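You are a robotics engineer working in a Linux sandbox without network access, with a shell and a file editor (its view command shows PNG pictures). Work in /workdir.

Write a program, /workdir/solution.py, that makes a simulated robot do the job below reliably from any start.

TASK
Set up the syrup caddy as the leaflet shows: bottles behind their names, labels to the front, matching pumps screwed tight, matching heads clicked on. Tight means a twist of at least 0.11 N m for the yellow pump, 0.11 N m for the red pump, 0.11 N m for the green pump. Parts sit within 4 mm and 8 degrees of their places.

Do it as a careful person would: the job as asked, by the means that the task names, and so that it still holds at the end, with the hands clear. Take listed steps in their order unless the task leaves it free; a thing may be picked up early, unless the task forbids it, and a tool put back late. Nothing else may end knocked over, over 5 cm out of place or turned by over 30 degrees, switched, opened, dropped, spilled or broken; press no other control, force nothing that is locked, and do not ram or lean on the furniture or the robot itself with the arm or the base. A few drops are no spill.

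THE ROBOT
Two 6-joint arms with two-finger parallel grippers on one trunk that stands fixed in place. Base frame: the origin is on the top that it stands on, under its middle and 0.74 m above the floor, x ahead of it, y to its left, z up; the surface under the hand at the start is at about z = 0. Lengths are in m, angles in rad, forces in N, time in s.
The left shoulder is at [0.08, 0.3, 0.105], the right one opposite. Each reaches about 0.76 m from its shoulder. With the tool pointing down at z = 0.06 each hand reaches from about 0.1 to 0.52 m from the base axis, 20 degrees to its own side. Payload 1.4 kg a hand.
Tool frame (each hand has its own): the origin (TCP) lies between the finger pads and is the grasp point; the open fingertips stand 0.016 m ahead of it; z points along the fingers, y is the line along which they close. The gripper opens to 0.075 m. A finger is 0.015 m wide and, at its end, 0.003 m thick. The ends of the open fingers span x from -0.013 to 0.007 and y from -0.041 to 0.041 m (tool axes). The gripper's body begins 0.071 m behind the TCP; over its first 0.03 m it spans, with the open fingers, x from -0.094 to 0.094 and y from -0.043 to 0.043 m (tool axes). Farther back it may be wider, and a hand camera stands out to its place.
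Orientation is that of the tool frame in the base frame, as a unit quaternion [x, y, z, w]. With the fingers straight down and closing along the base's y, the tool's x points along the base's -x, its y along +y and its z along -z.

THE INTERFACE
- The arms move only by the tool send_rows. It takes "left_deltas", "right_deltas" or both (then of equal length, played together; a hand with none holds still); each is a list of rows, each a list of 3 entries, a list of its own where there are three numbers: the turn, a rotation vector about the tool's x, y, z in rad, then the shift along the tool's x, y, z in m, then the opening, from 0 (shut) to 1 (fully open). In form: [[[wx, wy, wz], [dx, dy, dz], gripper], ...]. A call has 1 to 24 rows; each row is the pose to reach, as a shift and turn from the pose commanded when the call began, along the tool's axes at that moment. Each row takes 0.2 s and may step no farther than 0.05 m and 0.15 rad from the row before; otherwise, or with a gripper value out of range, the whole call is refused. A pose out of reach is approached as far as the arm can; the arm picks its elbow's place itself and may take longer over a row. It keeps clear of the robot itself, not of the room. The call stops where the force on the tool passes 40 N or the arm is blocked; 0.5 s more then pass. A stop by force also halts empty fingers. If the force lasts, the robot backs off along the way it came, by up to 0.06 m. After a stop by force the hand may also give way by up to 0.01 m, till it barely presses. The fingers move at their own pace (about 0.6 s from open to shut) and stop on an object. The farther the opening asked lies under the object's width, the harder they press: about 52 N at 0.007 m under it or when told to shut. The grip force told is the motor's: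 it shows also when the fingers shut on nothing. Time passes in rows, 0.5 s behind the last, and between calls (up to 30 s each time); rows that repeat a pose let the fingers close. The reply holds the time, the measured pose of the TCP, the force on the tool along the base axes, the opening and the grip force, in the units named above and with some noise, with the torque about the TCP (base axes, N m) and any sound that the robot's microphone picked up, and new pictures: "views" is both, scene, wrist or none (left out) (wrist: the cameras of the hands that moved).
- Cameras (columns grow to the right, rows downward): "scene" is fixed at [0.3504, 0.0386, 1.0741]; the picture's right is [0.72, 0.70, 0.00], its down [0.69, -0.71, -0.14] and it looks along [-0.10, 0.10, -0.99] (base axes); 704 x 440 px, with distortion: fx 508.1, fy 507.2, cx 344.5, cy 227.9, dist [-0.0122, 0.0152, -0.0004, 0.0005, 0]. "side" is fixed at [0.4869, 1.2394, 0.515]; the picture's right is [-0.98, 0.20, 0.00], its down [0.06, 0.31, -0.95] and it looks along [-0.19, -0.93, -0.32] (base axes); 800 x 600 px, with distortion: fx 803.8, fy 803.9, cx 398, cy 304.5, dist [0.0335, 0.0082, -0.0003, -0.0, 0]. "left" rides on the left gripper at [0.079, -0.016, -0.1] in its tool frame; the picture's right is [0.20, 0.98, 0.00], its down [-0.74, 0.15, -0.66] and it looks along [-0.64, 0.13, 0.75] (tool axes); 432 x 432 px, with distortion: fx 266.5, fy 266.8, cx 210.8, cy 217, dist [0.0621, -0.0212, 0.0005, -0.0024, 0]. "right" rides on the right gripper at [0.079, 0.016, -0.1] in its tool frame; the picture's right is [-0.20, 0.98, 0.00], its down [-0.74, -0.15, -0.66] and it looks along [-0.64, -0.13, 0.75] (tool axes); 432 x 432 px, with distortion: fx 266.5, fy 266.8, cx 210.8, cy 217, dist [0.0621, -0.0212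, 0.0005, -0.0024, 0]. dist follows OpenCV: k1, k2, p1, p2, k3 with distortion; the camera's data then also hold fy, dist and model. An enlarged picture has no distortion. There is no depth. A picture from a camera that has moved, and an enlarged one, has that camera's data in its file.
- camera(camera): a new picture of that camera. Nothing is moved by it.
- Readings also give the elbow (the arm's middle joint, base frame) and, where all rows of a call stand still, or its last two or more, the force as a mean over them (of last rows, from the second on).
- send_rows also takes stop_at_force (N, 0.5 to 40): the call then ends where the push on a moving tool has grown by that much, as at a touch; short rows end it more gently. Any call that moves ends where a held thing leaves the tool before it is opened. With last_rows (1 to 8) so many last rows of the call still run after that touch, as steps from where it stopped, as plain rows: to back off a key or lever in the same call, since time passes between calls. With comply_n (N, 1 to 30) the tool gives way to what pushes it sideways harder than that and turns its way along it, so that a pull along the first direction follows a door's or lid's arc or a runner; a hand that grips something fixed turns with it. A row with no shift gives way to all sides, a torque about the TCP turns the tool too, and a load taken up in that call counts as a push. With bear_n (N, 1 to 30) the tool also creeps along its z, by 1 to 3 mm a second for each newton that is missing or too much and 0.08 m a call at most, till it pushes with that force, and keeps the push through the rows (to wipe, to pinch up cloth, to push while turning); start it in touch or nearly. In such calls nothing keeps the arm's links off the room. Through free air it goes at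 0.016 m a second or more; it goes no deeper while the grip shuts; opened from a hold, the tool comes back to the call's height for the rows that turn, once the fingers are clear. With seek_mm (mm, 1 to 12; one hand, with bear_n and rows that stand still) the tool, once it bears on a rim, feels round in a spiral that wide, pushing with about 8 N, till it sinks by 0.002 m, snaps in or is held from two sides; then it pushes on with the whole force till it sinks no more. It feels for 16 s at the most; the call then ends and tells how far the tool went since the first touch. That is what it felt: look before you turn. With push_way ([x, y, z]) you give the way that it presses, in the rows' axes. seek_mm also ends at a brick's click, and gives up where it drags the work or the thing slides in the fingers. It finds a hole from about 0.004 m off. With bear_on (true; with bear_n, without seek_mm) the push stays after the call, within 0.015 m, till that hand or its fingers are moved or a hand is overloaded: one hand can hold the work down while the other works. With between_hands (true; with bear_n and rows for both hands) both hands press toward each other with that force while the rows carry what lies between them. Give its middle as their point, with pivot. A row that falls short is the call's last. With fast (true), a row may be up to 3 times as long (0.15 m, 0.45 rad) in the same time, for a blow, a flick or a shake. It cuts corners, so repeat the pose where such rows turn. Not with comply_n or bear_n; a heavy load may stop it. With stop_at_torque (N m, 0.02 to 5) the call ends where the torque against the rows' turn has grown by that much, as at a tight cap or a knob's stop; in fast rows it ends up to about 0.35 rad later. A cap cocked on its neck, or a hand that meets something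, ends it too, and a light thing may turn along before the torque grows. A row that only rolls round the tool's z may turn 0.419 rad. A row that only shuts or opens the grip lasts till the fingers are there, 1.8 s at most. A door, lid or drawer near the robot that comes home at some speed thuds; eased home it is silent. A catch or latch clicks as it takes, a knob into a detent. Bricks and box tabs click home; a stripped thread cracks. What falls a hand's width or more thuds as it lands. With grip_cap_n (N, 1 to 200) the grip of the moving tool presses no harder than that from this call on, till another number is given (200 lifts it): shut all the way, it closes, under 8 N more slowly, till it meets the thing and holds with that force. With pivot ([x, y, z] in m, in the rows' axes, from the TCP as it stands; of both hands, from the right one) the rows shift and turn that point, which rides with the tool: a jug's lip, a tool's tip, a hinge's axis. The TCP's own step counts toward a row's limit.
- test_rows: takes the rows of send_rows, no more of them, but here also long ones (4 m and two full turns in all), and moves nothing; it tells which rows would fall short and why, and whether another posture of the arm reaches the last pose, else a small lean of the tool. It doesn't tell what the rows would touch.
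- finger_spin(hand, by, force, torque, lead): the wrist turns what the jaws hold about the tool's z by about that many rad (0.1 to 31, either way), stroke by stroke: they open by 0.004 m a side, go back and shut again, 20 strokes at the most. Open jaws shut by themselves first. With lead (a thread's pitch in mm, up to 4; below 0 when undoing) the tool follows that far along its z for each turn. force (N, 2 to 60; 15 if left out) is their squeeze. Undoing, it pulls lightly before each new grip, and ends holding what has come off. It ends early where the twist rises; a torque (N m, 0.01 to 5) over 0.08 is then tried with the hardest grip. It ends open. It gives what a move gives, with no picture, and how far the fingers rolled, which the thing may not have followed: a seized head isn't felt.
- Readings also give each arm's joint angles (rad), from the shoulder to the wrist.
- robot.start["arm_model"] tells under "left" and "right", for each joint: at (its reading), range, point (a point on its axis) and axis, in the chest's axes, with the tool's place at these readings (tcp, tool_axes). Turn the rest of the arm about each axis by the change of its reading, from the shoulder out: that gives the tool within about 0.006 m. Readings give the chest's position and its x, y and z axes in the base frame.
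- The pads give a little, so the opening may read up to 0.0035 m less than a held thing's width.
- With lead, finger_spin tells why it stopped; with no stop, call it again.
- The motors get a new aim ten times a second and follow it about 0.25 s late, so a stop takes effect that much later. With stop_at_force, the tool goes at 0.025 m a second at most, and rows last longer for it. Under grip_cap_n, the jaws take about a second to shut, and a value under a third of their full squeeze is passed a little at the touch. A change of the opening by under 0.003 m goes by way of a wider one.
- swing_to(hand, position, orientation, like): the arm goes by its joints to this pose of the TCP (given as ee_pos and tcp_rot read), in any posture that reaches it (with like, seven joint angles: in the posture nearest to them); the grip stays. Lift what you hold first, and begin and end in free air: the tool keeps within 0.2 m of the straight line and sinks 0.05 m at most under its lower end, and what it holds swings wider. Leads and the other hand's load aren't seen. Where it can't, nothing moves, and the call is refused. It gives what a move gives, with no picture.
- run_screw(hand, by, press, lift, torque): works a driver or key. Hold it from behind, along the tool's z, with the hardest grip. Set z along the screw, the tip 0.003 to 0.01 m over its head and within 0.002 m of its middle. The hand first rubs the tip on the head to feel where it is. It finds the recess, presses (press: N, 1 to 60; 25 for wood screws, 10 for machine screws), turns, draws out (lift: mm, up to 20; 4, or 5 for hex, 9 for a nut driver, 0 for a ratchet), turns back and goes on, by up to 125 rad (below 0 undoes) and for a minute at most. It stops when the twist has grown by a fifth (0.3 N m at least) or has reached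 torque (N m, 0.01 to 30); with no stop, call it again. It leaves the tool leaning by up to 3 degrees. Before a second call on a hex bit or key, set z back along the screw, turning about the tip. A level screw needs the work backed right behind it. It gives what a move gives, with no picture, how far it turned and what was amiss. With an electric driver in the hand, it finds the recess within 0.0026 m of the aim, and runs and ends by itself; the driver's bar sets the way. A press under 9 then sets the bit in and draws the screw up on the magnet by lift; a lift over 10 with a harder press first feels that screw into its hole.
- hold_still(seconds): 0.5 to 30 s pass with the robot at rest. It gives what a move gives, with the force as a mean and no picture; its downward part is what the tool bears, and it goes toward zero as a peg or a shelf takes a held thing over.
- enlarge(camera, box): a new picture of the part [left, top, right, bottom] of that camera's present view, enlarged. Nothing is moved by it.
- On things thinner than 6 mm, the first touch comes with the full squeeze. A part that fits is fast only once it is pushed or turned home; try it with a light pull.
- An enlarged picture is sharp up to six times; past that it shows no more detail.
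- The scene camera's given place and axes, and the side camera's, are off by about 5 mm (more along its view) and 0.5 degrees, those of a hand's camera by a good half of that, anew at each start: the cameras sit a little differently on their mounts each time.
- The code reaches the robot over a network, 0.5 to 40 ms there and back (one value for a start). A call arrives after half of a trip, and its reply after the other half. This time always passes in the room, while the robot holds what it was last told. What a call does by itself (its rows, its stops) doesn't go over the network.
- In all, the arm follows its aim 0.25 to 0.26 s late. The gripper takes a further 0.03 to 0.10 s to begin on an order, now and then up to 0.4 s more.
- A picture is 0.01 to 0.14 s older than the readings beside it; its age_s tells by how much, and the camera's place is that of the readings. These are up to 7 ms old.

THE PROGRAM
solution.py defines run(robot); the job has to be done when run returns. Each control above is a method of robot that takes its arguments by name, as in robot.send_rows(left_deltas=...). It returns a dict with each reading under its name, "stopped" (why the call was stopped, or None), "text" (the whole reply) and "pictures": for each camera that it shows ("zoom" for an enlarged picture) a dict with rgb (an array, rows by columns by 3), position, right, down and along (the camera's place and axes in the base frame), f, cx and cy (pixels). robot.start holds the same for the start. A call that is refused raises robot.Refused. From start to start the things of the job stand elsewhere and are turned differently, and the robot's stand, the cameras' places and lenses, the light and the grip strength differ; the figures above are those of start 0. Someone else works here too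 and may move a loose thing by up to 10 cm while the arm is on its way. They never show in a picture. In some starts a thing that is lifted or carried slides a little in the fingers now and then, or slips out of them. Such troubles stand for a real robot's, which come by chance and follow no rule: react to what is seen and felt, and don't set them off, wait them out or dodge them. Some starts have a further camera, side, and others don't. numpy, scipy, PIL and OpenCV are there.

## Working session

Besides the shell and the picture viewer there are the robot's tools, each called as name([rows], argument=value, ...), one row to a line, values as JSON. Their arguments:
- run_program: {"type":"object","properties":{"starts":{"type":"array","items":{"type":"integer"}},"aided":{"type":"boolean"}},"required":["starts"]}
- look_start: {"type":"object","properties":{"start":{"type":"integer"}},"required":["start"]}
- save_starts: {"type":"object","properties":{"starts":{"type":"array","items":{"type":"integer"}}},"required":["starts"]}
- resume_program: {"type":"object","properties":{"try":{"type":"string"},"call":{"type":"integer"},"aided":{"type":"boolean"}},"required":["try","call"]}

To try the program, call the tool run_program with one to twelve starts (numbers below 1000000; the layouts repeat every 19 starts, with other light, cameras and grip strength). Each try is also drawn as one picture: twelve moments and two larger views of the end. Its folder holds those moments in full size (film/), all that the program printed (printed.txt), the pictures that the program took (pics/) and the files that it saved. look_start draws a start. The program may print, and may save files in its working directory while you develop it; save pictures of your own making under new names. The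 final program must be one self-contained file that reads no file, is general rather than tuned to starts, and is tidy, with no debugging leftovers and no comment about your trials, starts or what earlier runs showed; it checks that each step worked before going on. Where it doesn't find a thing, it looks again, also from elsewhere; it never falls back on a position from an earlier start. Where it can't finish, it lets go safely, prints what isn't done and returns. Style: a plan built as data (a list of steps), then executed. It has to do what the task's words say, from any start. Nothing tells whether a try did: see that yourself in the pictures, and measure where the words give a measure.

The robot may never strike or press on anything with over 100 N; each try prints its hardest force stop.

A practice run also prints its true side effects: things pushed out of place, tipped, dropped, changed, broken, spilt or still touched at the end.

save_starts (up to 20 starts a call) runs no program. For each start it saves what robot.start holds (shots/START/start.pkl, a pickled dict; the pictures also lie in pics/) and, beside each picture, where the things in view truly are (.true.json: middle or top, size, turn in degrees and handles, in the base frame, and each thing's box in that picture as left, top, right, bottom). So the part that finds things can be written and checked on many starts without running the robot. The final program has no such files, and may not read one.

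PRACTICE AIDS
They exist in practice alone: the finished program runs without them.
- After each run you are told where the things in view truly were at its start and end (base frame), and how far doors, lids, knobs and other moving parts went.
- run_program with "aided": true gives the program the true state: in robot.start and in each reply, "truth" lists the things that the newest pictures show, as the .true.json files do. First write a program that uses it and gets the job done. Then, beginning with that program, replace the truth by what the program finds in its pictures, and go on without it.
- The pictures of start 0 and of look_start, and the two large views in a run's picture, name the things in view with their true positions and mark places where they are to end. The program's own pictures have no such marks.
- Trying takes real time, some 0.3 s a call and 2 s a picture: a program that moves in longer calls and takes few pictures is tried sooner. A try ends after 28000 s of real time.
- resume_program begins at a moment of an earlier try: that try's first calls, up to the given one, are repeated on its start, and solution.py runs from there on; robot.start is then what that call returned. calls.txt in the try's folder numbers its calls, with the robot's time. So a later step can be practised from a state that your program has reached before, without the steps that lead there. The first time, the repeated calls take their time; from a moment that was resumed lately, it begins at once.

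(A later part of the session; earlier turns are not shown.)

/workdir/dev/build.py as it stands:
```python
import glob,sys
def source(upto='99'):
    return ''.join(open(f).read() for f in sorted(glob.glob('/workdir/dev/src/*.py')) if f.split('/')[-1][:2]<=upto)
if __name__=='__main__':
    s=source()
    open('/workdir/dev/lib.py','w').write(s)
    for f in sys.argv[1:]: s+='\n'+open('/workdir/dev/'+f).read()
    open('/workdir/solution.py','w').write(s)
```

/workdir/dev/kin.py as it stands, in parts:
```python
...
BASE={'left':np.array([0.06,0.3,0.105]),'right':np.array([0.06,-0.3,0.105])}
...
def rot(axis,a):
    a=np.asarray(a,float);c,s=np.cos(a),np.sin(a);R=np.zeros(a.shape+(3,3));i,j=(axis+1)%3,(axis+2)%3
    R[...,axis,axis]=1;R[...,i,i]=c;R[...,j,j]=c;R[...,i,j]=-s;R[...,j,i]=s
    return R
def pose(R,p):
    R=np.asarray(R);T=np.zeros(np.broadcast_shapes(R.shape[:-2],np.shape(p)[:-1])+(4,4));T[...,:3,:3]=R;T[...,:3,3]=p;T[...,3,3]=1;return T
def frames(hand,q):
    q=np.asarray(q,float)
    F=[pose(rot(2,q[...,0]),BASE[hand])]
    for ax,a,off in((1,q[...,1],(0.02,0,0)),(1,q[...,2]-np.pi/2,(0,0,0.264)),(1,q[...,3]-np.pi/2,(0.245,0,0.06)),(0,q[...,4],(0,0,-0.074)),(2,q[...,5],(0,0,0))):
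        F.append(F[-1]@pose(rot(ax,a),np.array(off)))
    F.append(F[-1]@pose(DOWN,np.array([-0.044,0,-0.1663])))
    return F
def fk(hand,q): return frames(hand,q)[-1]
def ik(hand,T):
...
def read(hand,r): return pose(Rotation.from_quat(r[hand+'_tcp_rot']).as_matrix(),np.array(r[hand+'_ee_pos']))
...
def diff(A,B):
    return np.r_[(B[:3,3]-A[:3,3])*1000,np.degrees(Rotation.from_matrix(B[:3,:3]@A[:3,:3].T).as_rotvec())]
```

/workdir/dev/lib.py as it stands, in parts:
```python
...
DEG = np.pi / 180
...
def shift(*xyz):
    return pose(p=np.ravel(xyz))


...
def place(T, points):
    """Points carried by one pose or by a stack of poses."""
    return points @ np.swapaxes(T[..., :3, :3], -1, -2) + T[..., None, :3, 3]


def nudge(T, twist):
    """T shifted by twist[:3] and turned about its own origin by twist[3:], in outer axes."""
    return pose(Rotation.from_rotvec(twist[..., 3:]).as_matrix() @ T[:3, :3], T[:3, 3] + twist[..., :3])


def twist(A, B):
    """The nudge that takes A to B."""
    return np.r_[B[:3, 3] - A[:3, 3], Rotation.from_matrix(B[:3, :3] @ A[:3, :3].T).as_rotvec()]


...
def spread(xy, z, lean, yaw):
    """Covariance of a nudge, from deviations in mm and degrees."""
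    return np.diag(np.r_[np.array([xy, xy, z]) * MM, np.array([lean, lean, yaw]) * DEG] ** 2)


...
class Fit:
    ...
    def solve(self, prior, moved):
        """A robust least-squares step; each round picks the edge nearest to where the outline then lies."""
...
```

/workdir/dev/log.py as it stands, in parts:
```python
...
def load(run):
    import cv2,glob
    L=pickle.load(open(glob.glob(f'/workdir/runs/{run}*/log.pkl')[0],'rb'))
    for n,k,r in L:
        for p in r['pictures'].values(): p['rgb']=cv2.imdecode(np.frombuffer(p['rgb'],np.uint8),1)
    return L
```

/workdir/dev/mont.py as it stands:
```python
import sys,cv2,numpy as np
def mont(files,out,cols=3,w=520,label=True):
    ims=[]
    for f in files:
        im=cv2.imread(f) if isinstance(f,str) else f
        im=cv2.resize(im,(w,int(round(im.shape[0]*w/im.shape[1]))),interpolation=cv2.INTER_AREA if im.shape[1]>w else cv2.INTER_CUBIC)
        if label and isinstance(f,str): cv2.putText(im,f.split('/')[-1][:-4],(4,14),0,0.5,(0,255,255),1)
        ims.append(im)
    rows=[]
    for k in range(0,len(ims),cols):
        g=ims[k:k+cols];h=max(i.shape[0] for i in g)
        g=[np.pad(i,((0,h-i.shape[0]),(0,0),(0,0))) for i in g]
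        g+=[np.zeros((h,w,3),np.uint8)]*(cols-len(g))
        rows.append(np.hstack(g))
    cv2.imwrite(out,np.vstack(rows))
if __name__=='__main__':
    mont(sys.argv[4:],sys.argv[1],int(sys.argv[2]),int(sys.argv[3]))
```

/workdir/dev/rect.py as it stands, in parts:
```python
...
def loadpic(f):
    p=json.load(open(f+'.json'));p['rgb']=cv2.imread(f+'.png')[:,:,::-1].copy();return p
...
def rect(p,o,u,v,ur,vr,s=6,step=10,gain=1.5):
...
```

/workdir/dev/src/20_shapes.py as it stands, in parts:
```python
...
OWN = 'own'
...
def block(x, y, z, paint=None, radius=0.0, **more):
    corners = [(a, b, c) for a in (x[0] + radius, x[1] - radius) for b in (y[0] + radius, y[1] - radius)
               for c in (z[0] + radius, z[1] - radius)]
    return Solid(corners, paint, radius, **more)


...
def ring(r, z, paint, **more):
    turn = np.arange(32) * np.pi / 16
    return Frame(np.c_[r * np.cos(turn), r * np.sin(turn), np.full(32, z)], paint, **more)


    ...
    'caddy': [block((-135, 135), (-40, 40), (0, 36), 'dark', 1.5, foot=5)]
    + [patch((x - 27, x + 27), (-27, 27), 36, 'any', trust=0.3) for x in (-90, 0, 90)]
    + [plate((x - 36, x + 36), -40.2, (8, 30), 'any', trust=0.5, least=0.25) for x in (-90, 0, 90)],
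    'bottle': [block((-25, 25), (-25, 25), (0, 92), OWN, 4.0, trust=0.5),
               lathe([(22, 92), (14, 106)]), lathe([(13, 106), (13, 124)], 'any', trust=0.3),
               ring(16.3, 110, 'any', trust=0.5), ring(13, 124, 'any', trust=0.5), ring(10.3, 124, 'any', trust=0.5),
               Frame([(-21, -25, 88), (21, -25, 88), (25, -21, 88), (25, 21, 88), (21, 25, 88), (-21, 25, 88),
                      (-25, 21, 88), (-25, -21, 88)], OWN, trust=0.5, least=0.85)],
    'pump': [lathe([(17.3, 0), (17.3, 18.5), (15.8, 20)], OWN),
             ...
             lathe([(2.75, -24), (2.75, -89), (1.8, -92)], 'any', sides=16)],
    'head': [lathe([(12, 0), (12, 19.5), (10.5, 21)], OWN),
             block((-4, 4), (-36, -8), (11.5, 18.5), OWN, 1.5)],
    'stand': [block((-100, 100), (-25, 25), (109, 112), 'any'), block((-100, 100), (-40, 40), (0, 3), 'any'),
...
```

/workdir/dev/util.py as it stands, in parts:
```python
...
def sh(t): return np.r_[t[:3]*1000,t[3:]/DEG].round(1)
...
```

View /workdir/dev/m.png

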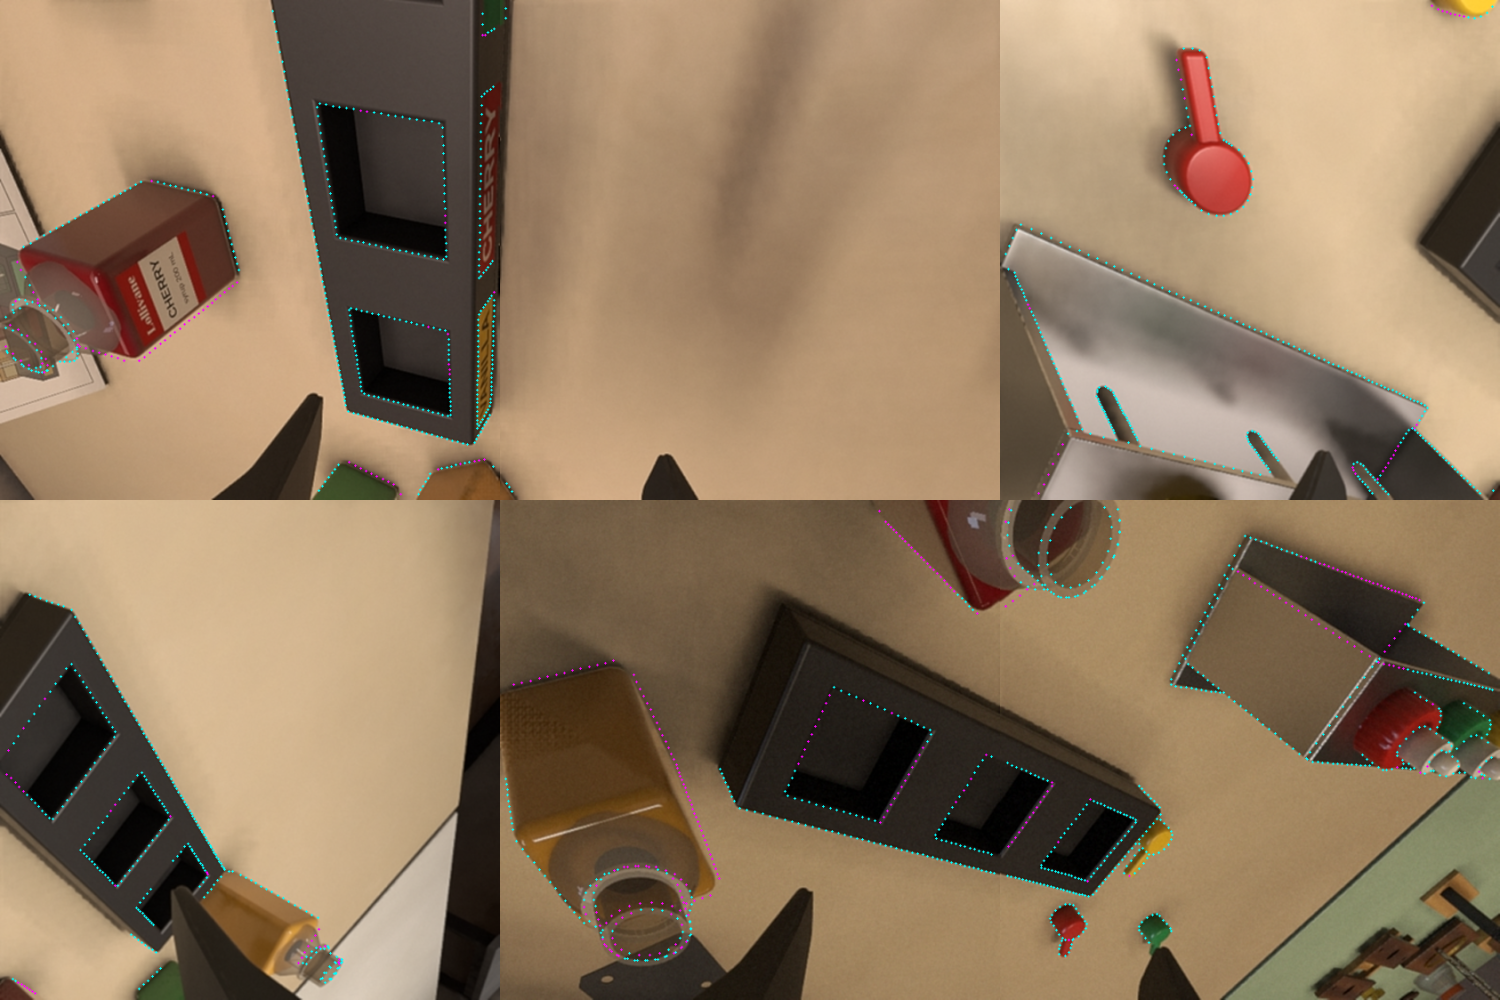

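```bash
cd /workdir; python3 - <<'E'
s=open('dev/src/20_shapes.py').read()
s=s.replace("block((-25, 25), (-25, 25), (0, 92), OWN, 4.0, trust=0.5)","block((-24.5, 24.5), (-24.5, 24.5), (0.3, 90), OWN, 4.0, trust=0.5)")
s=s.replace("""(-21, -25, 88), (21, -25, 88), (25, -21, 88), (25, 21, 88), (21, 25, 88), (-21, 25, 88),
                      (-25, 21, 88), (-25, -21, 88)""","""(-22, -24.7, 86), (22, -24.7, 86), (24.7, -22, 86), (24.7, 22, 86), (22, 24.7, 86),
                      (-22, 24.7, 86), (-24.7, 22, 86), (-24.7, -22, 86)""")
s=s.replace("ring(16.3, 110","ring(16.5, 109.7").replace("ring(10.3, 124","ring(10.5, 124").replace("(22, 92), (14, 106)","(22, 90), (14, 106)")
s=s.replace("(x - 27, x + 27), (-27, 27), 36","(x - 27.2, x + 27.2), (-27.2, 27.2), 35.8").replace("(8, 30)","(9, 31)")
s=s.replace("[(12, 0), (12, 19.5), (10.5, 21)]","[(11.9, 0), (11.9, 19), (10.3, 20.8)]").replace("block((-4, 4), (-36, -8), (11.5, 18.5), OWN, 1.5)","block((-3.8, 3.8), (-35.9, -8), (12.3, 19.2), OWN, 1.5)")
open('dev/src/20_shapes.py','w').write(s)
E
python3 dev/build.py; python3 dev/t.py | grep -E "^(bottle|caddy [456]|head)"; cat > dev/t3.py <<'E'
import sys,time,pickle;sys.path.insert(0,'dev')
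from util import *
np.set_printoptions(precision=2,suppress=True,linewidth=170)
out=pickle.load(open('dev/o.pkl','rb'))
AX=[2,1,1,1,0,2];M=[0,1.3,1.0,0.45,0.4,0.8];COM=[(0,0,0),(0,0,.13),(.12,0,.055),(.05,0,-.06),(0,0,0),(0,0,-.08)]
def feats(h,q,cam):
    F=frames(h,q);c=cam[:3,3];J=np.array([np.r_[np.cross(F[j][:3,AX[j]],c-F[j][:3,3]),F[j][:3,AX[j]]] for j in range(6)]).T
    com=[place(F[j],np.array([COM[j]]))[0] for j in range(6)]
    tau=np.array([sum(np.cross(com[k]-F[j][:3,3],[0,0,-9.81*M[k]])@F[j][:3,AX[j]] for k in range(j,6)) for j in range(6)])
    R=cam[:3,:3];mount=np.block([[R,0*R],[0*R,R]])
    base=np.array([np.r_[e,0,0,0] for e in np.eye(3)]+[np.r_[np.cross(e,c-F[0][:3,3]),e] for e in np.eye(3)]).T
    return J,tau,mount,base
if __name__=='__main__':
  for key,D in out.items():
    h=key[1];print(key,len(D))
    for name in('off','off+sag','off+sag+scale','off+sag+back','all'):
        A=[];Y=[];C=[];qm=np.mean([d[0] for d in D],0);qp=D[0][0]
        for q,Tr,told,cam,cov,sup,_ in D:
            J,tau,mount,base=feats(h,q,told);sg=np.sign(q-qp);qp=q
            cols=[J*3*DEG,mount*np.r_[[.002]*3,[.3*DEG]*3],base*np.r_[[.001]*3,[.1*DEG]*3]]
            if 'sag' in name or name=='all': cols.append(J*tau*np.array([0,.3,.3,1,1,1])*DEG)
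            if 'scale' in name or name=='all': cols.append(J*(q-qm)*0.02)
            if 'back' in name or name=='all': cols.append(J*sg*0.5*DEG)
            A.append(np.hstack(cols));Y.append(twist(told,cam));C.append(cov+spread(.2,.2,.05,.05)+J@J.T*(0.1*DEG)**2)
        A=np.array(A);Y=np.array(Y);w=np.ones(len(D));Ci=inv(np.array(C))
        for it in range(8):
            H=np.einsum('n,nia,nij,njb->ab',w,A,Ci,A)+np.eye(A.shape[2]);x=np.linalg.solve(H,np.einsum('n,nia,nij,nj->a',w,A,Ci,Y))
            r=Y-A@x;m=np.einsum('ni,nij,nj->n',r,Ci,r);w=1/(1+m/max(20,2*np.median(m)))
        rt=np.array([twist(d[1],nudge(d[2],y)@inv(d[2])@d[1])-twist(d[1],nudge(d[2],a@x)@inv(d[2])@d[1]) for d,y,a in zip(D,Y,A)])
        print('  %-14s'%name,'chi %.0f'%np.median(m),sh(np.median(abs(rt),0)*15)/10,'off',x[:6]*3, 'sag' ,x[18:24]*[0,.3,.3,1,1,1] if len(x)>18 else '')
        if name=='all':
            print('     mount',x[6:12]*[2,2,2,.3,.3,.3],'base',x[12:18],'\n     scale',x[24:30]*2,'back',x[30:36]*.5)
            print('     jointres',np.median(abs(np.array([np.linalg.solve(feats(h,d[0],d[2])[0],e) for d,e in zip(D,r)])),0)*1.5/DEG, 'meas sd',sh(np.median([np.sqrt(np.diag(d[4])) for d in D],0)*10)/10)
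E
python3 dev/t3.py
```

```text
bottle 0 12410 ok0.75 med -0.25 mad 0.35->0.28 {'x': -1.2, 'y': -1.19, 'top': -0.99, 'bot': -1.14, 'c': 1.24}
bottle 2 4329 ok0.89 med -0.01 mad 0.27->0.24 {'r': -0.04, 'top': 0.24, 'bot': -0.16}
bottle 3 2852 ok0.86 med 0.05 mad 0.18->0.18 {'r': 0.05, 'z': -0.09}
bottle 4 2877 ok0.90 med -0.02 mad 0.27->0.21 {'r': -0.02, 'z': 0.31}
bottle 5 2339 ok0.85 med 0.09 mad 0.31->0.26 {'r': -0.01, 'z': 0.29}
bottle 6 668 ok0.98 med 0.02 mad 0.18->0.15 {'x': 0.04, 'y': -0.1, 'z': -1.02}
caddy 4 1386 ok0.86 med 0.07 mad 0.25->0.16 {'x': 0.33, 'y': -0.41, 'z': 1.11}
caddy 5 1359 ok0.77 med 0.16 mad 0.27->0.18 {'x': 0.26, 'y': -0.34, 'z': 1.12}
caddy 6 983 ok0.65 med 0.11 mad 0.22->0.16 {'x': 0.18, 'y': -0.24, 'z': 0.71}
head 0 2953 ok0.96 med -0.12 mad 0.20->0.20 {'r': -0.07, 'top': 0.0, 'bot': -0.31}
head 1 1360 ok0.91 med 0.05 mad 0.14->0.12 {'x': -0.16, 'y': -0.22, 'top': 0.04, 'bot': -0.25, 'c': 0.21}
('007_start0', 'left') 20
  off            chi 8 [0.67 0.7  1.44 0.28 0.12 0.29] off [ 0.17  0.86 -1.41  3.56  0.89 -1.67] sag 
  off+sag        chi 8 [0.79 0.66 1.4  0.26 0.09 0.28] off [ 0.15  1.1  -1.58  3.64  0.89 -1.65] sag [ 0.   -0.07 -0.02  0.13  0.29 -0.  ]
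  off+sag+scale  chi 6 [0.56 0.65 1.31 0.28 0.13 0.32] off [ 0.14  1.27 -0.28  3.86  0.9  -1.64] sag [ 0.   -0.04 -0.27 -0.14  0.18 -0.  ]
  off+sag+back   chi 4 [0.5  0.71 1.43 0.26 0.14 0.17] off [ 0.13  1.3  -1.05  3.72  0.91 -1.61] sag [ 0.   -0.1  -0.12  0.02  0.49  0.  ]
  all            chi 4 [0.45 0.6  1.14 0.27 0.14 0.14] off [ 0.11  1.31  0.02  3.93  0.91 -1.6 ] sag [ 0.   -0.06 -0.33 -0.2   0.18  0.  ]
     mount [-1.1  -6.28  0.95 -0.21  0.06  0.16] base [ 4.3  -0.24  0.17  0.51  0.45  0.  ] 
     scale [-0.33  0.06  2.13  0.07 -0.53  0.02] back [-0.18  0.05 -0.02 -0.06 -0.05 -0.12]
     jointres [0.43 0.46 0.49 0.32 0.28 0.49] meas sd [0.74 0.67 0.56 0.1  0.12 0.09]
('007_start0', 'right') 8
  off            chi 3 [0.58 0.49 0.86 0.12 0.08 0.14] off [ 0.12  0.39 -0.56  2.26 -1.05  0.08] sag 
  off+sag        chi 3 [0.61 0.47 0.76 0.11 0.1  0.14] off [ 0.11  0.43 -0.88  2.21 -1.02  0.09] sag [ 0.   -0.    0.05  0.06  0.2  -0.  ]
  off+sag+scale  chi 2 [0.56 0.39 0.69 0.07 0.14 0.13] off [ 0.1   0.49 -0.88  2.23 -1.02  0.11] sag [ 0.    0.    0.07 -0.09  0.11 -0.  ]
  off+sag+back   chi 2 [0.51 0.39 0.39 0.08 0.13 0.1 ] off [ 0.17  0.48 -0.71  2.1  -1.09  0.08] sag [ 0.   -0.01  0.02  0.21  0.14  0.  ]
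  all            chi 2 [0.43 0.34 0.4  0.07 0.14 0.12] off [ 0.13  0.41 -0.86  2.01 -1.06  0.1 ] sag [ 0.    0.01  0.06  0.22  0.1  -0.  ]
     mount [-2.82 -2.63 -0.15 -0.03  0.03  0.2 ] base [ 3.94 -1.34 -0.29  0.47  0.86  0.  ] 
     scale [-0.55 -0.56 -0.55 -0.19 -0.26 -0.02] back [-0.09 -0.02 -0.06 -0.12 -0.04 -0.05]
     jointres [0.13 0.27 0.33 0.18 0.09 0.06] meas sd [0.34 0.25 0.35 0.06 0.06 0.04]
('007_start1', 'left') 8
  off            chi 4 [0.61 0.28 0.85 0.1  0.08 0.16] off [-0.32 -0.2   0.36 -0.91  0.36  0.06] sag 
  off+sag        chi 4 [0.67 0.41 0.8  0.11 0.1  0.16] off [-0.32 -0.37 -0.18 -0.96  0.37  0.06] sag [ 0.    0.03  0.08  0.1   0.27 -0.  ]
  off+sag+scale  chi 3 [0.53 0.44 0.78 0.12 0.11 0.14] off [-0.31 -0.43  0.12 -1.03  0.36  0.06] sag [ 0.    0.07  0.02  0.16  0.17 -0.  ]
  off+sag+back   chi 2 [0.42 0.49 0.56 0.08 0.09 0.11] off [-0.3  -0.05  0.07 -1.03  0.38  0.06] sag [ 0.   -0.    0.04  0.11  0.52 -0.  ]
  all            chi 2 [0.51 0.45 0.65 0.1  0.09 0.1 ] off [-0.31 -0.37  0.18 -1.1   0.42  0.06] sag [ 0.    0.04  0.01  0.29  0.19 -0.  ]
     mount [-1.06 -1.7  -1.5  -0.16  0.22  0.28] base [-2.38 -0.88 -0.16  0.34 -1.32 -0.  ] 
     scale [ 0.64 -0.29  0.34  0.68 -0.17  0.26] back [-0.19  0.04  0.06 -0.01 -0.01 -0.07]
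     jointres [0.09 0.2  0.09 0.08 0.04 0.16] meas sd [0.34 0.35 0.33 0.05 0.05 0.04]
('007_start1', 'right') 20
  off            chi 11 [0.83 0.98 0.9  0.34 0.26 0.25] off [-1.02  0.19  0.14  1.44  1.74 -5.18] sag 
  off+sag        chi 11 [1.02 0.95 0.88 0.37 0.25 0.23] off [-1.03  0.24 -0.06  1.53  1.75 -5.16] sag [ 0.   -0.03  0.04 -0.26 -0.61  0.  ]
  off+sag+scale  chi 10 [1.04 0.94 0.93 0.37 0.24 0.16] off [-1.03  0.25  0.08  1.51  1.74 -5.17] sag [ 0.    0.    0.01 -0.27 -0.03  0.  ]
  off+sag+back   chi 9 [0.83 1.13 1.11 0.26 0.19 0.11] off [-1.07  0.27  0.17  1.55  1.77 -5.14] sag [ 0.    0.03 -0.01 -0.31 -0.59  0.  ]
  all            chi 9 [0.83 1.14 1.1  0.26 0.18 0.11] off [-1.07  0.25  0.21  1.55  1.76 -5.14] sag [ 0.    0.03 -0.02 -0.32 -0.07  0.  ]
     mount [ 2.55 -0.19 -3.87 -0.03 -0.06 -0.17] base [ 2.22 -2.8  -0.22 -1.02 -1.46 -0.01] 
     scale [ 0.1  -0.01  0.13 -0.08  0.68  0.04] back [-0.12 -0.15 -0.01 -0.03 -0.03 -0.1 ]
     jointres [0.28 0.4  0.48 0.21 0.32 0.43] meas sd [0.6  0.62 0.43 0.1  0.11 0.06]
('007_start8', 'left') 20
  off            chi 11 [0.86 0.69 0.96 0.16 0.16 0.22] off [-0.03  0.18  0.04 -0.88  0.59 -0.14] sag 
  off+sag        chi 11 [0.84 0.75 0.98 0.16 0.18 0.24] off [-0.06  0.13  0.76 -0.92  0.61 -0.11] sag [ 0.    0.02 -0.13  0.09  0.27  0.  ]
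  off+sag+scale  chi 10 [0.93 0.67 0.97 0.15 0.2  0.15] off [-0.13  0.3   0.84 -0.82  0.63 -0.04] sag [ 0.   -0.01 -0.15 -0.07  0.11  0.  ]
  off+sag+back   chi 10 [1.08 0.5  0.89 0.17 0.18 0.14] off [-0.11  0.27  1.21 -0.94  0.63 -0.09] sag [ 0.   -0.02 -0.21  0.04  0.31  0.  ]
  all            chi 8 [0.98 0.47 0.94 0.19 0.16 0.14] off [-0.13  0.36  1.14 -0.91  0.63 -0.07] sag [ 0.   -0.06 -0.19  0.01  0.09  0.  ]
     mount [-1.16  2.17 -0.95 -0.09  0.25  0.3 ] base [-2.96 -3.11  0.19  2.57 -2.71 -0.  ] 
     scale [-0.05  0.39 -0.83 -0.6  -0.29 -0.09] back [-0.16  0.09  0.08 -0.02 -0.03  0.1 ]
     jointres [0.37 0.44 0.58 0.32 0.21 0.38] meas sd [0.55 0.61 0.41 0.1  0.09 0.07]
('007_start8', 'right') 8
  off            chi 4 [0.33 0.43 1.41 0.09 0.08 0.19] off [-0.06  0.3   0.22  2.23 -1.51 -0.38] sag 
  off+sag        chi 4 [0.42 0.44 1.08 0.13 0.05 0.16] off [-0.08 -0.04 -2.37  2.4  -1.49 -0.35] sag [ 0.    0.06  0.42 -0.14  0.34  0.  ]
  off+sag+scale  chi 3 [0.37 0.65 0.37 0.11 0.06 0.14] off [-0.1   0.17 -1.08  2.41 -1.54 -0.3 ] sag [0.   0.03 0.17 0.06 0.07 0.  ]
  off+sag+back   chi 4 [0.28 0.4  1.02 0.14 0.07 0.12] off [-0.04  0.   -1.59  2.78 -1.52 -0.35] sag [ 0.    0.06  0.27 -0.41  0.43  0.  ]
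  all            chi 3 [0.34 0.63 0.59 0.14 0.06 0.16] off [-0.1   0.19 -1.05  2.43 -1.53 -0.28] sag [0.   0.03 0.16 0.01 0.09 0.  ]
     mount [-0.59  2.38 -3.29  0.14  0.1   0.13] base [ 3.35 -0.27  0.72 -0.01  0.27 -0.  ] 
     scale [ 0.19  0.9   2.37  1.32 -0.28  0.06] back [-0.1   0.06  0.07  0.01 -0.01 -0.04]
     jointres [0.04 0.14 0.2  0.21 0.16 0.15] meas sd [0.28 0.2  0.26 0.05 0.05 0.04]
```

```bash
cd /workdir; python3 - <<'E'
s=open('dev/src/20_shapes.py').read()
s=s.replace("block((-24.5, 24.5), (-24.5, 24.5), (0.3, 90), OWN, 4.0, trust=0.5)","block((-24.6, 24.6), (-24.6, 24.6), (0.3, 90), OWN, 6.0, trust=0.5)")
s=s.replace("(-22, -24.7, 86), (22, -24.7, 86), (24.7, -22, 86), (24.7, 22, 86), (22, 24.7, 86)","(-21, -24.7, 85), (21, -24.7, 85), (24.7, -21, 85), (24.7, 21, 85), (21, 24.7, 85)").replace("(-22, 24.7, 86), (-24.7, 22, 86), (-24.7, -22, 86)","(-21, 24.7, 85), (-24.7, 21, 85), (-24.7, -21, 85)")
s=s.replace("(x - 36, x + 36), -40.2, (9, 31)","(x - 36, x + 36), -40.3, (9.6, 32)")
open('dev/src/20_shapes.py','w').write(s)
E
python3 dev/build.py; python3 dev/t.py | grep -E "^(bottle [06]|caddy [456])"; cat > dev/t4.py <<'E'
import sys,time,pickle;sys.path.insert(0,'dev')
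from t3 import *
from scipy.optimize import least_squares
from kin import BASE
S=dict(off=np.array([1,1,1,3,3,3])*DEG,mount=np.r_[[.003]*3,[.3*DEG]*3],base=np.r_[[.003]*3,[.3*DEG]*3],sag=np.array([0,.15,.2,.5,.5,.5])*DEG,back=np.ones(6)*.15*DEG,
  link=np.tile(np.r_[[.001]*3,[.2*DEG]*3],4),harm=np.ones(12)*.5*DEG)
def model(h,q,tau,sg,mount,P):
    q=q+P['off']+P['sag']*tau+P['back']*sg+P['harm'][:6]*np.sin(q-[0,0,1.57,1.3,0,0])+P['harm'][6:]*(np.cos(q-[0,0,1.57,1.3,0,0])-1)
    e=lambda x:pose(Rotation.from_rotvec(x[3:]).as_matrix(),x[:3])
    F=shift(BASE[h])@e(P['base'])@pose(rot(2,q[:,0]))
    for i,(ax,a,off) in enumerate(((1,q[:,1],(0.02,0,0)),(1,q[:,2]-np.pi/2,(0,0,0.264)),(1,q[:,3]-np.pi/2,(0.245,0,0.06)),(0,q[:,4],(0,0,-0.074)),(2,q[:,5],(0,0,0)))):
        F=F@shift(off)@(e(P['link'][6*i:6*i+6]) if i<4 else np.eye(4))@pose(rot(ax,a))
    return F@pose(np.diag([-1,1,-1.]),[-0.044,0,-0.1663])@mount@e(P['mount'])
for key,D in out.items():
    h=key[1];print(key,len(D))
    M0=[inv(d[1])@d[2] for d in D];print('   told mount sd',sh(np.std([twist(M0[0],m) for m in M0],0)*10)/10)
    q=np.array([ik(h,pose(fk(h,d[0])[:3,:3],d[1][:3,3])) for d in D]);tau=np.array([feats(h,d[0],d[2])[1] for d in D]);sg=np.sign(np.diff(q,axis=0,prepend=q[:1]))
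    Ls=[np.linalg.cholesky(inv(d[4]+spread(.15,.15,.03,.03)+(lambda J:J@J.T)(feats(h,d[0],d[2])[0])*(0.05*DEG)**2)).T for d in D]
    if len(D)<20: continue
    for names in('off mount base','off mount base back','off mount base back sag','off mount base back sag link','off mount base back sag harm'):
        names=names.split();n=[len(S[k]) for k in names]
        def un(x):
            P={k:0*v for k,v in S.items()};P.update({k:v*S[k] for k,v in zip(names,np.split(x,np.cumsum(n)[:-1]))});return P
        def res(x): return np.array([twist(c,d[3]) for c,d in zip(model(h,q,tau,sg,M0[0],un(x)),D)])
        f=lambda x:np.r_[np.concatenate([L@r for L,r in zip(Ls,res(x))]),x]
        s=least_squares(f,np.zeros(sum(n)),loss='soft_l1',f_scale=2,max_nfev=15);P=un(s.x)
        rt=np.array([twist(c@inv(M0[0]),d[3]@inv(M0[0])) for c,d in zip(model(h,q,tau,sg,M0[0],P),D)])
        print('  ',names[-1],'cost %.0f ev %.0f'%(s.cost,s.cost+0.5*np.linalg.slogdet(s.jac.T@s.jac)[1]),sh(np.median(abs(rt),0)*15)/10,'off',P['off']/DEG,'base',sh(P['base']),names[-1],P[names[-1]]/DEG if names[-1] in('back','sag','harm') else '')
E
python3 dev/t4.py
```

```text
bottle 0 11617 ok0.77 med 0.03 mad 0.21->0.21 {'x': 0.09, 'y': 0.1, 'top': 0.44, 'bot': -0.08, 'c': -0.1}
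bottle 6 549 ok0.97 med 0.03 mad 0.16->0.10 {'x': 0.08, 'y': -0.08, 'z': -0.47}
caddy 4 1396 ok0.85 med -0.03 mad 0.11->0.14 {'x': 0.32, 'y': -0.47, 'z': 0.86}
caddy 5 1368 ok0.82 med 0.00 mad 0.12->0.18 {'x': 0.29, 'y': -0.48, 'z': 0.93}
caddy 6 972 ok0.64 med -0.05 mad 0.10->0.14 {'x': 0.34, 'y': -0.49, 'z': 0.63}
('007_start0', 'left') 20
   told mount sd [0.69 0.42 0.24 0.04 0.04 0.04]
   base cost 80 ev 124 [0.67 0.43 0.38 0.09 0.12 0.24] off [-0.32 -0.13 -0.46  3.35  0.71 -0.99] base [11.5 -0.8 -1.7  0.8  0.2 -0. ] base 
   back cost 58 ev 114 [0.69 0.36 0.5  0.1  0.12 0.11] off [-0.33  0.03 -0.46  3.28  0.71 -0.96] base [11.3 -0.5 -1.9  0.7  0.1 -0. ] back [-0.13  0.   -0.01 -0.03 -0.05 -0.07]
   sag cost 57 ev 116 [0.65 0.45 0.5  0.09 0.12 0.11] off [-0.33  0.12 -0.14  3.08  0.71 -0.96] base [11.1 -0.4 -0.4  0.6  0.  -0. ] sag [-0.   -0.01 -0.04  0.2   0.43  0.  ]
   link cost 56 ev 119 [0.59 0.52 0.49 0.09 0.11 0.12] off [-0.32 -0.07 -0.11  3.09  0.78 -0.92] base [10.6 -0.1 -0.3  0.6  0.  -0. ] link 
   harm cost 54 ev 122 [0.65 0.52 0.5  0.1  0.1  0.13] off [-0.41  0.27 -0.05  3.14  0.69 -0.91] base [11.  -0.4  0.1  0.5 -0.2 -0. ] harm [-0.14 -0.08  0.18 -0.04 -0.43  0.   -0.06 -0.01  0.01 -0.01 -0.3   0.09]
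('007_start0', 'right') 8
   told mount sd [0.58 0.43 0.22 0.03 0.04 0.06]
('007_start1', 'left') 8
   told mount sd [0.14 0.46 0.13 0.06 0.06 0.03]
('007_start1', 'right') 20
   told mount sd [0.58 0.83 0.17 0.05 0.05 0.05]
   base cost 102 ev 146 [0.48 0.57 0.58 0.28 0.16 0.19] off [-0.49  0.07  0.26  1.44  2.23 -5.85] base [ 7.1 -5.2 -1.8 -0.6 -0.6 -0. ] base 
   back cost 82 ev 138 [0.48 0.63 0.71 0.2  0.15 0.1 ] off [-0.56  0.3   0.16  1.44  2.24 -5.79] base [ 6.7 -5.3 -2.  -0.5 -0.7 -0. ] back [-0.11 -0.1  -0.04 -0.01 -0.02 -0.05]
   sag cost 82 ev 141 [0.48 0.59 0.65 0.23 0.14 0.09] off [-0.57  0.28  0.11  1.41  2.25 -5.78] base [ 6.9 -5.1 -1.4 -0.5 -0.8 -0. ] sag [0.   0.03 0.02 0.05 0.35 0.  ]
   link cost 80 ev 144 [0.49 0.58 0.71 0.22 0.15 0.09] off [-0.42  0.19  0.08  1.48  2.42 -5.75] base [ 6.7 -5.  -1.2 -0.5 -0.8 -0. ] link 
   harm cost 80 ev 148 [0.45 0.63 0.64 0.23 0.15 0.06] off [-0.53  0.33  0.11  1.53  2.24 -5.79] base [ 7.1 -5.1 -1.4 -0.4 -0.9 -0. ] harm [ 0.04 -0.03 -0.13 -0.2  -0.3   0.05  0.19 -0.05  0.04  0.04 -0.11  0.03]
('007_start8', 'left') 20
   told mount sd [0.52 0.73 0.22 0.1  0.08 0.05]
   base cost 162 ev 205 [1.25 1.24 1.05 0.29 0.28 0.23] off [ 0.23  0.15 -0.01 -0.92  0.38 -0.41] base [-4.4 -1.9  1.4  0.5 -0.2  0. ] base 
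   back cost 131 ev 185 [1.14 0.99 0.98 0.26 0.26 0.17] off [ 0.12  0.26  0.25 -1.13  0.41 -0.29] base [-3.9 -1.8  1.   0.5 -0.3  0. ] back [-0.19  0.02  0.01 -0.02 -0.05  0.02]
   sag cost 130 ev 187 [1.12 0.96 0.97 0.24 0.25 0.17] off [ 0.13  0.29  0.8  -1.29  0.39 -0.3 ] base [-3.9 -1.8  1.7  0.4 -0.4  0. ] sag [ 0.   -0.01 -0.08  0.14  0.14  0.  ]
   link cost 124 ev 185 [0.9  0.9  0.91 0.24 0.27 0.16] off [-0.17 -0.01  0.77 -1.15  0.48 -0.19] base [-4.1 -1.7  1.9  0.6 -0.4 -0. ] link 
   harm cost 128 ev 194 [1.12 0.96 0.94 0.24 0.25 0.12] off [ 0.15  0.36  0.75 -1.16  0.38 -0.27] base [-3.7 -2.   1.7  0.4 -0.4  0. ] harm [-0.05  0.03 -0.2  -0.07 -0.2  -0.09  0.11  0.07  0.01 -0.   -0.19  0.06]
('007_start8', 'right') 8
   told mount sd [0.64 0.4  0.24 0.05 0.08 0.04]
```

```bash
cd /workdir; cat > dev/t2.py <<'E'
import sys,pickle,json;sys.path.insert(0,'dev')
from rect import *
from kin import *
ims=[]
p=pickle.load(open('shots/0/start.pkl','rb'))['pictures']
ims.append(rect(p['side'],[0,0,0],[1,0,0],[0,0,1],(-300,100),(0,600),0.9,50,gain=2))
p=pickle.load(open('shots/6/start.pkl','rb'))['pictures']
ims.append(rect(p['side'],[0,0,0],[0,1,0],[0,0,1],(-150,150),(0,600),0.9,50,gain=2))
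def leaf(i):
    t=[t for t in json.load(open(f'shots/{i}/pics/000_scene.true.json'))['things'] if 'leaf' in t['name']][0]
    return rot(2,np.radians(t['yaw'])),np.array([*t['centre'][:2],0])
R,c=leaf(1);p=loadpic('runs/002_start1/pics/001_zoom');a=np.radians(20)
ims.append(rect(p,c+R@[0,-0.0955,0],R[:,0],R@[0,np.sin(a),np.cos(a)],(-240,240),(-20,340),1.5,20,gain=1.5))
R,c=leaf(7);p=pickle.load(open('shots/7/start.pkl','rb'))['pictures']
ims.append(rect(p['side'],c+R@[-0.21,0,0],R[:,1],[0,0,1],(-120,120),(-20,340),1.5,20,gain=2))
cv2.imwrite('dev/m.png',np.hstack([i[:540] for i in ims]))
E
python3 dev/t2.py
```

```text
(no output)
```

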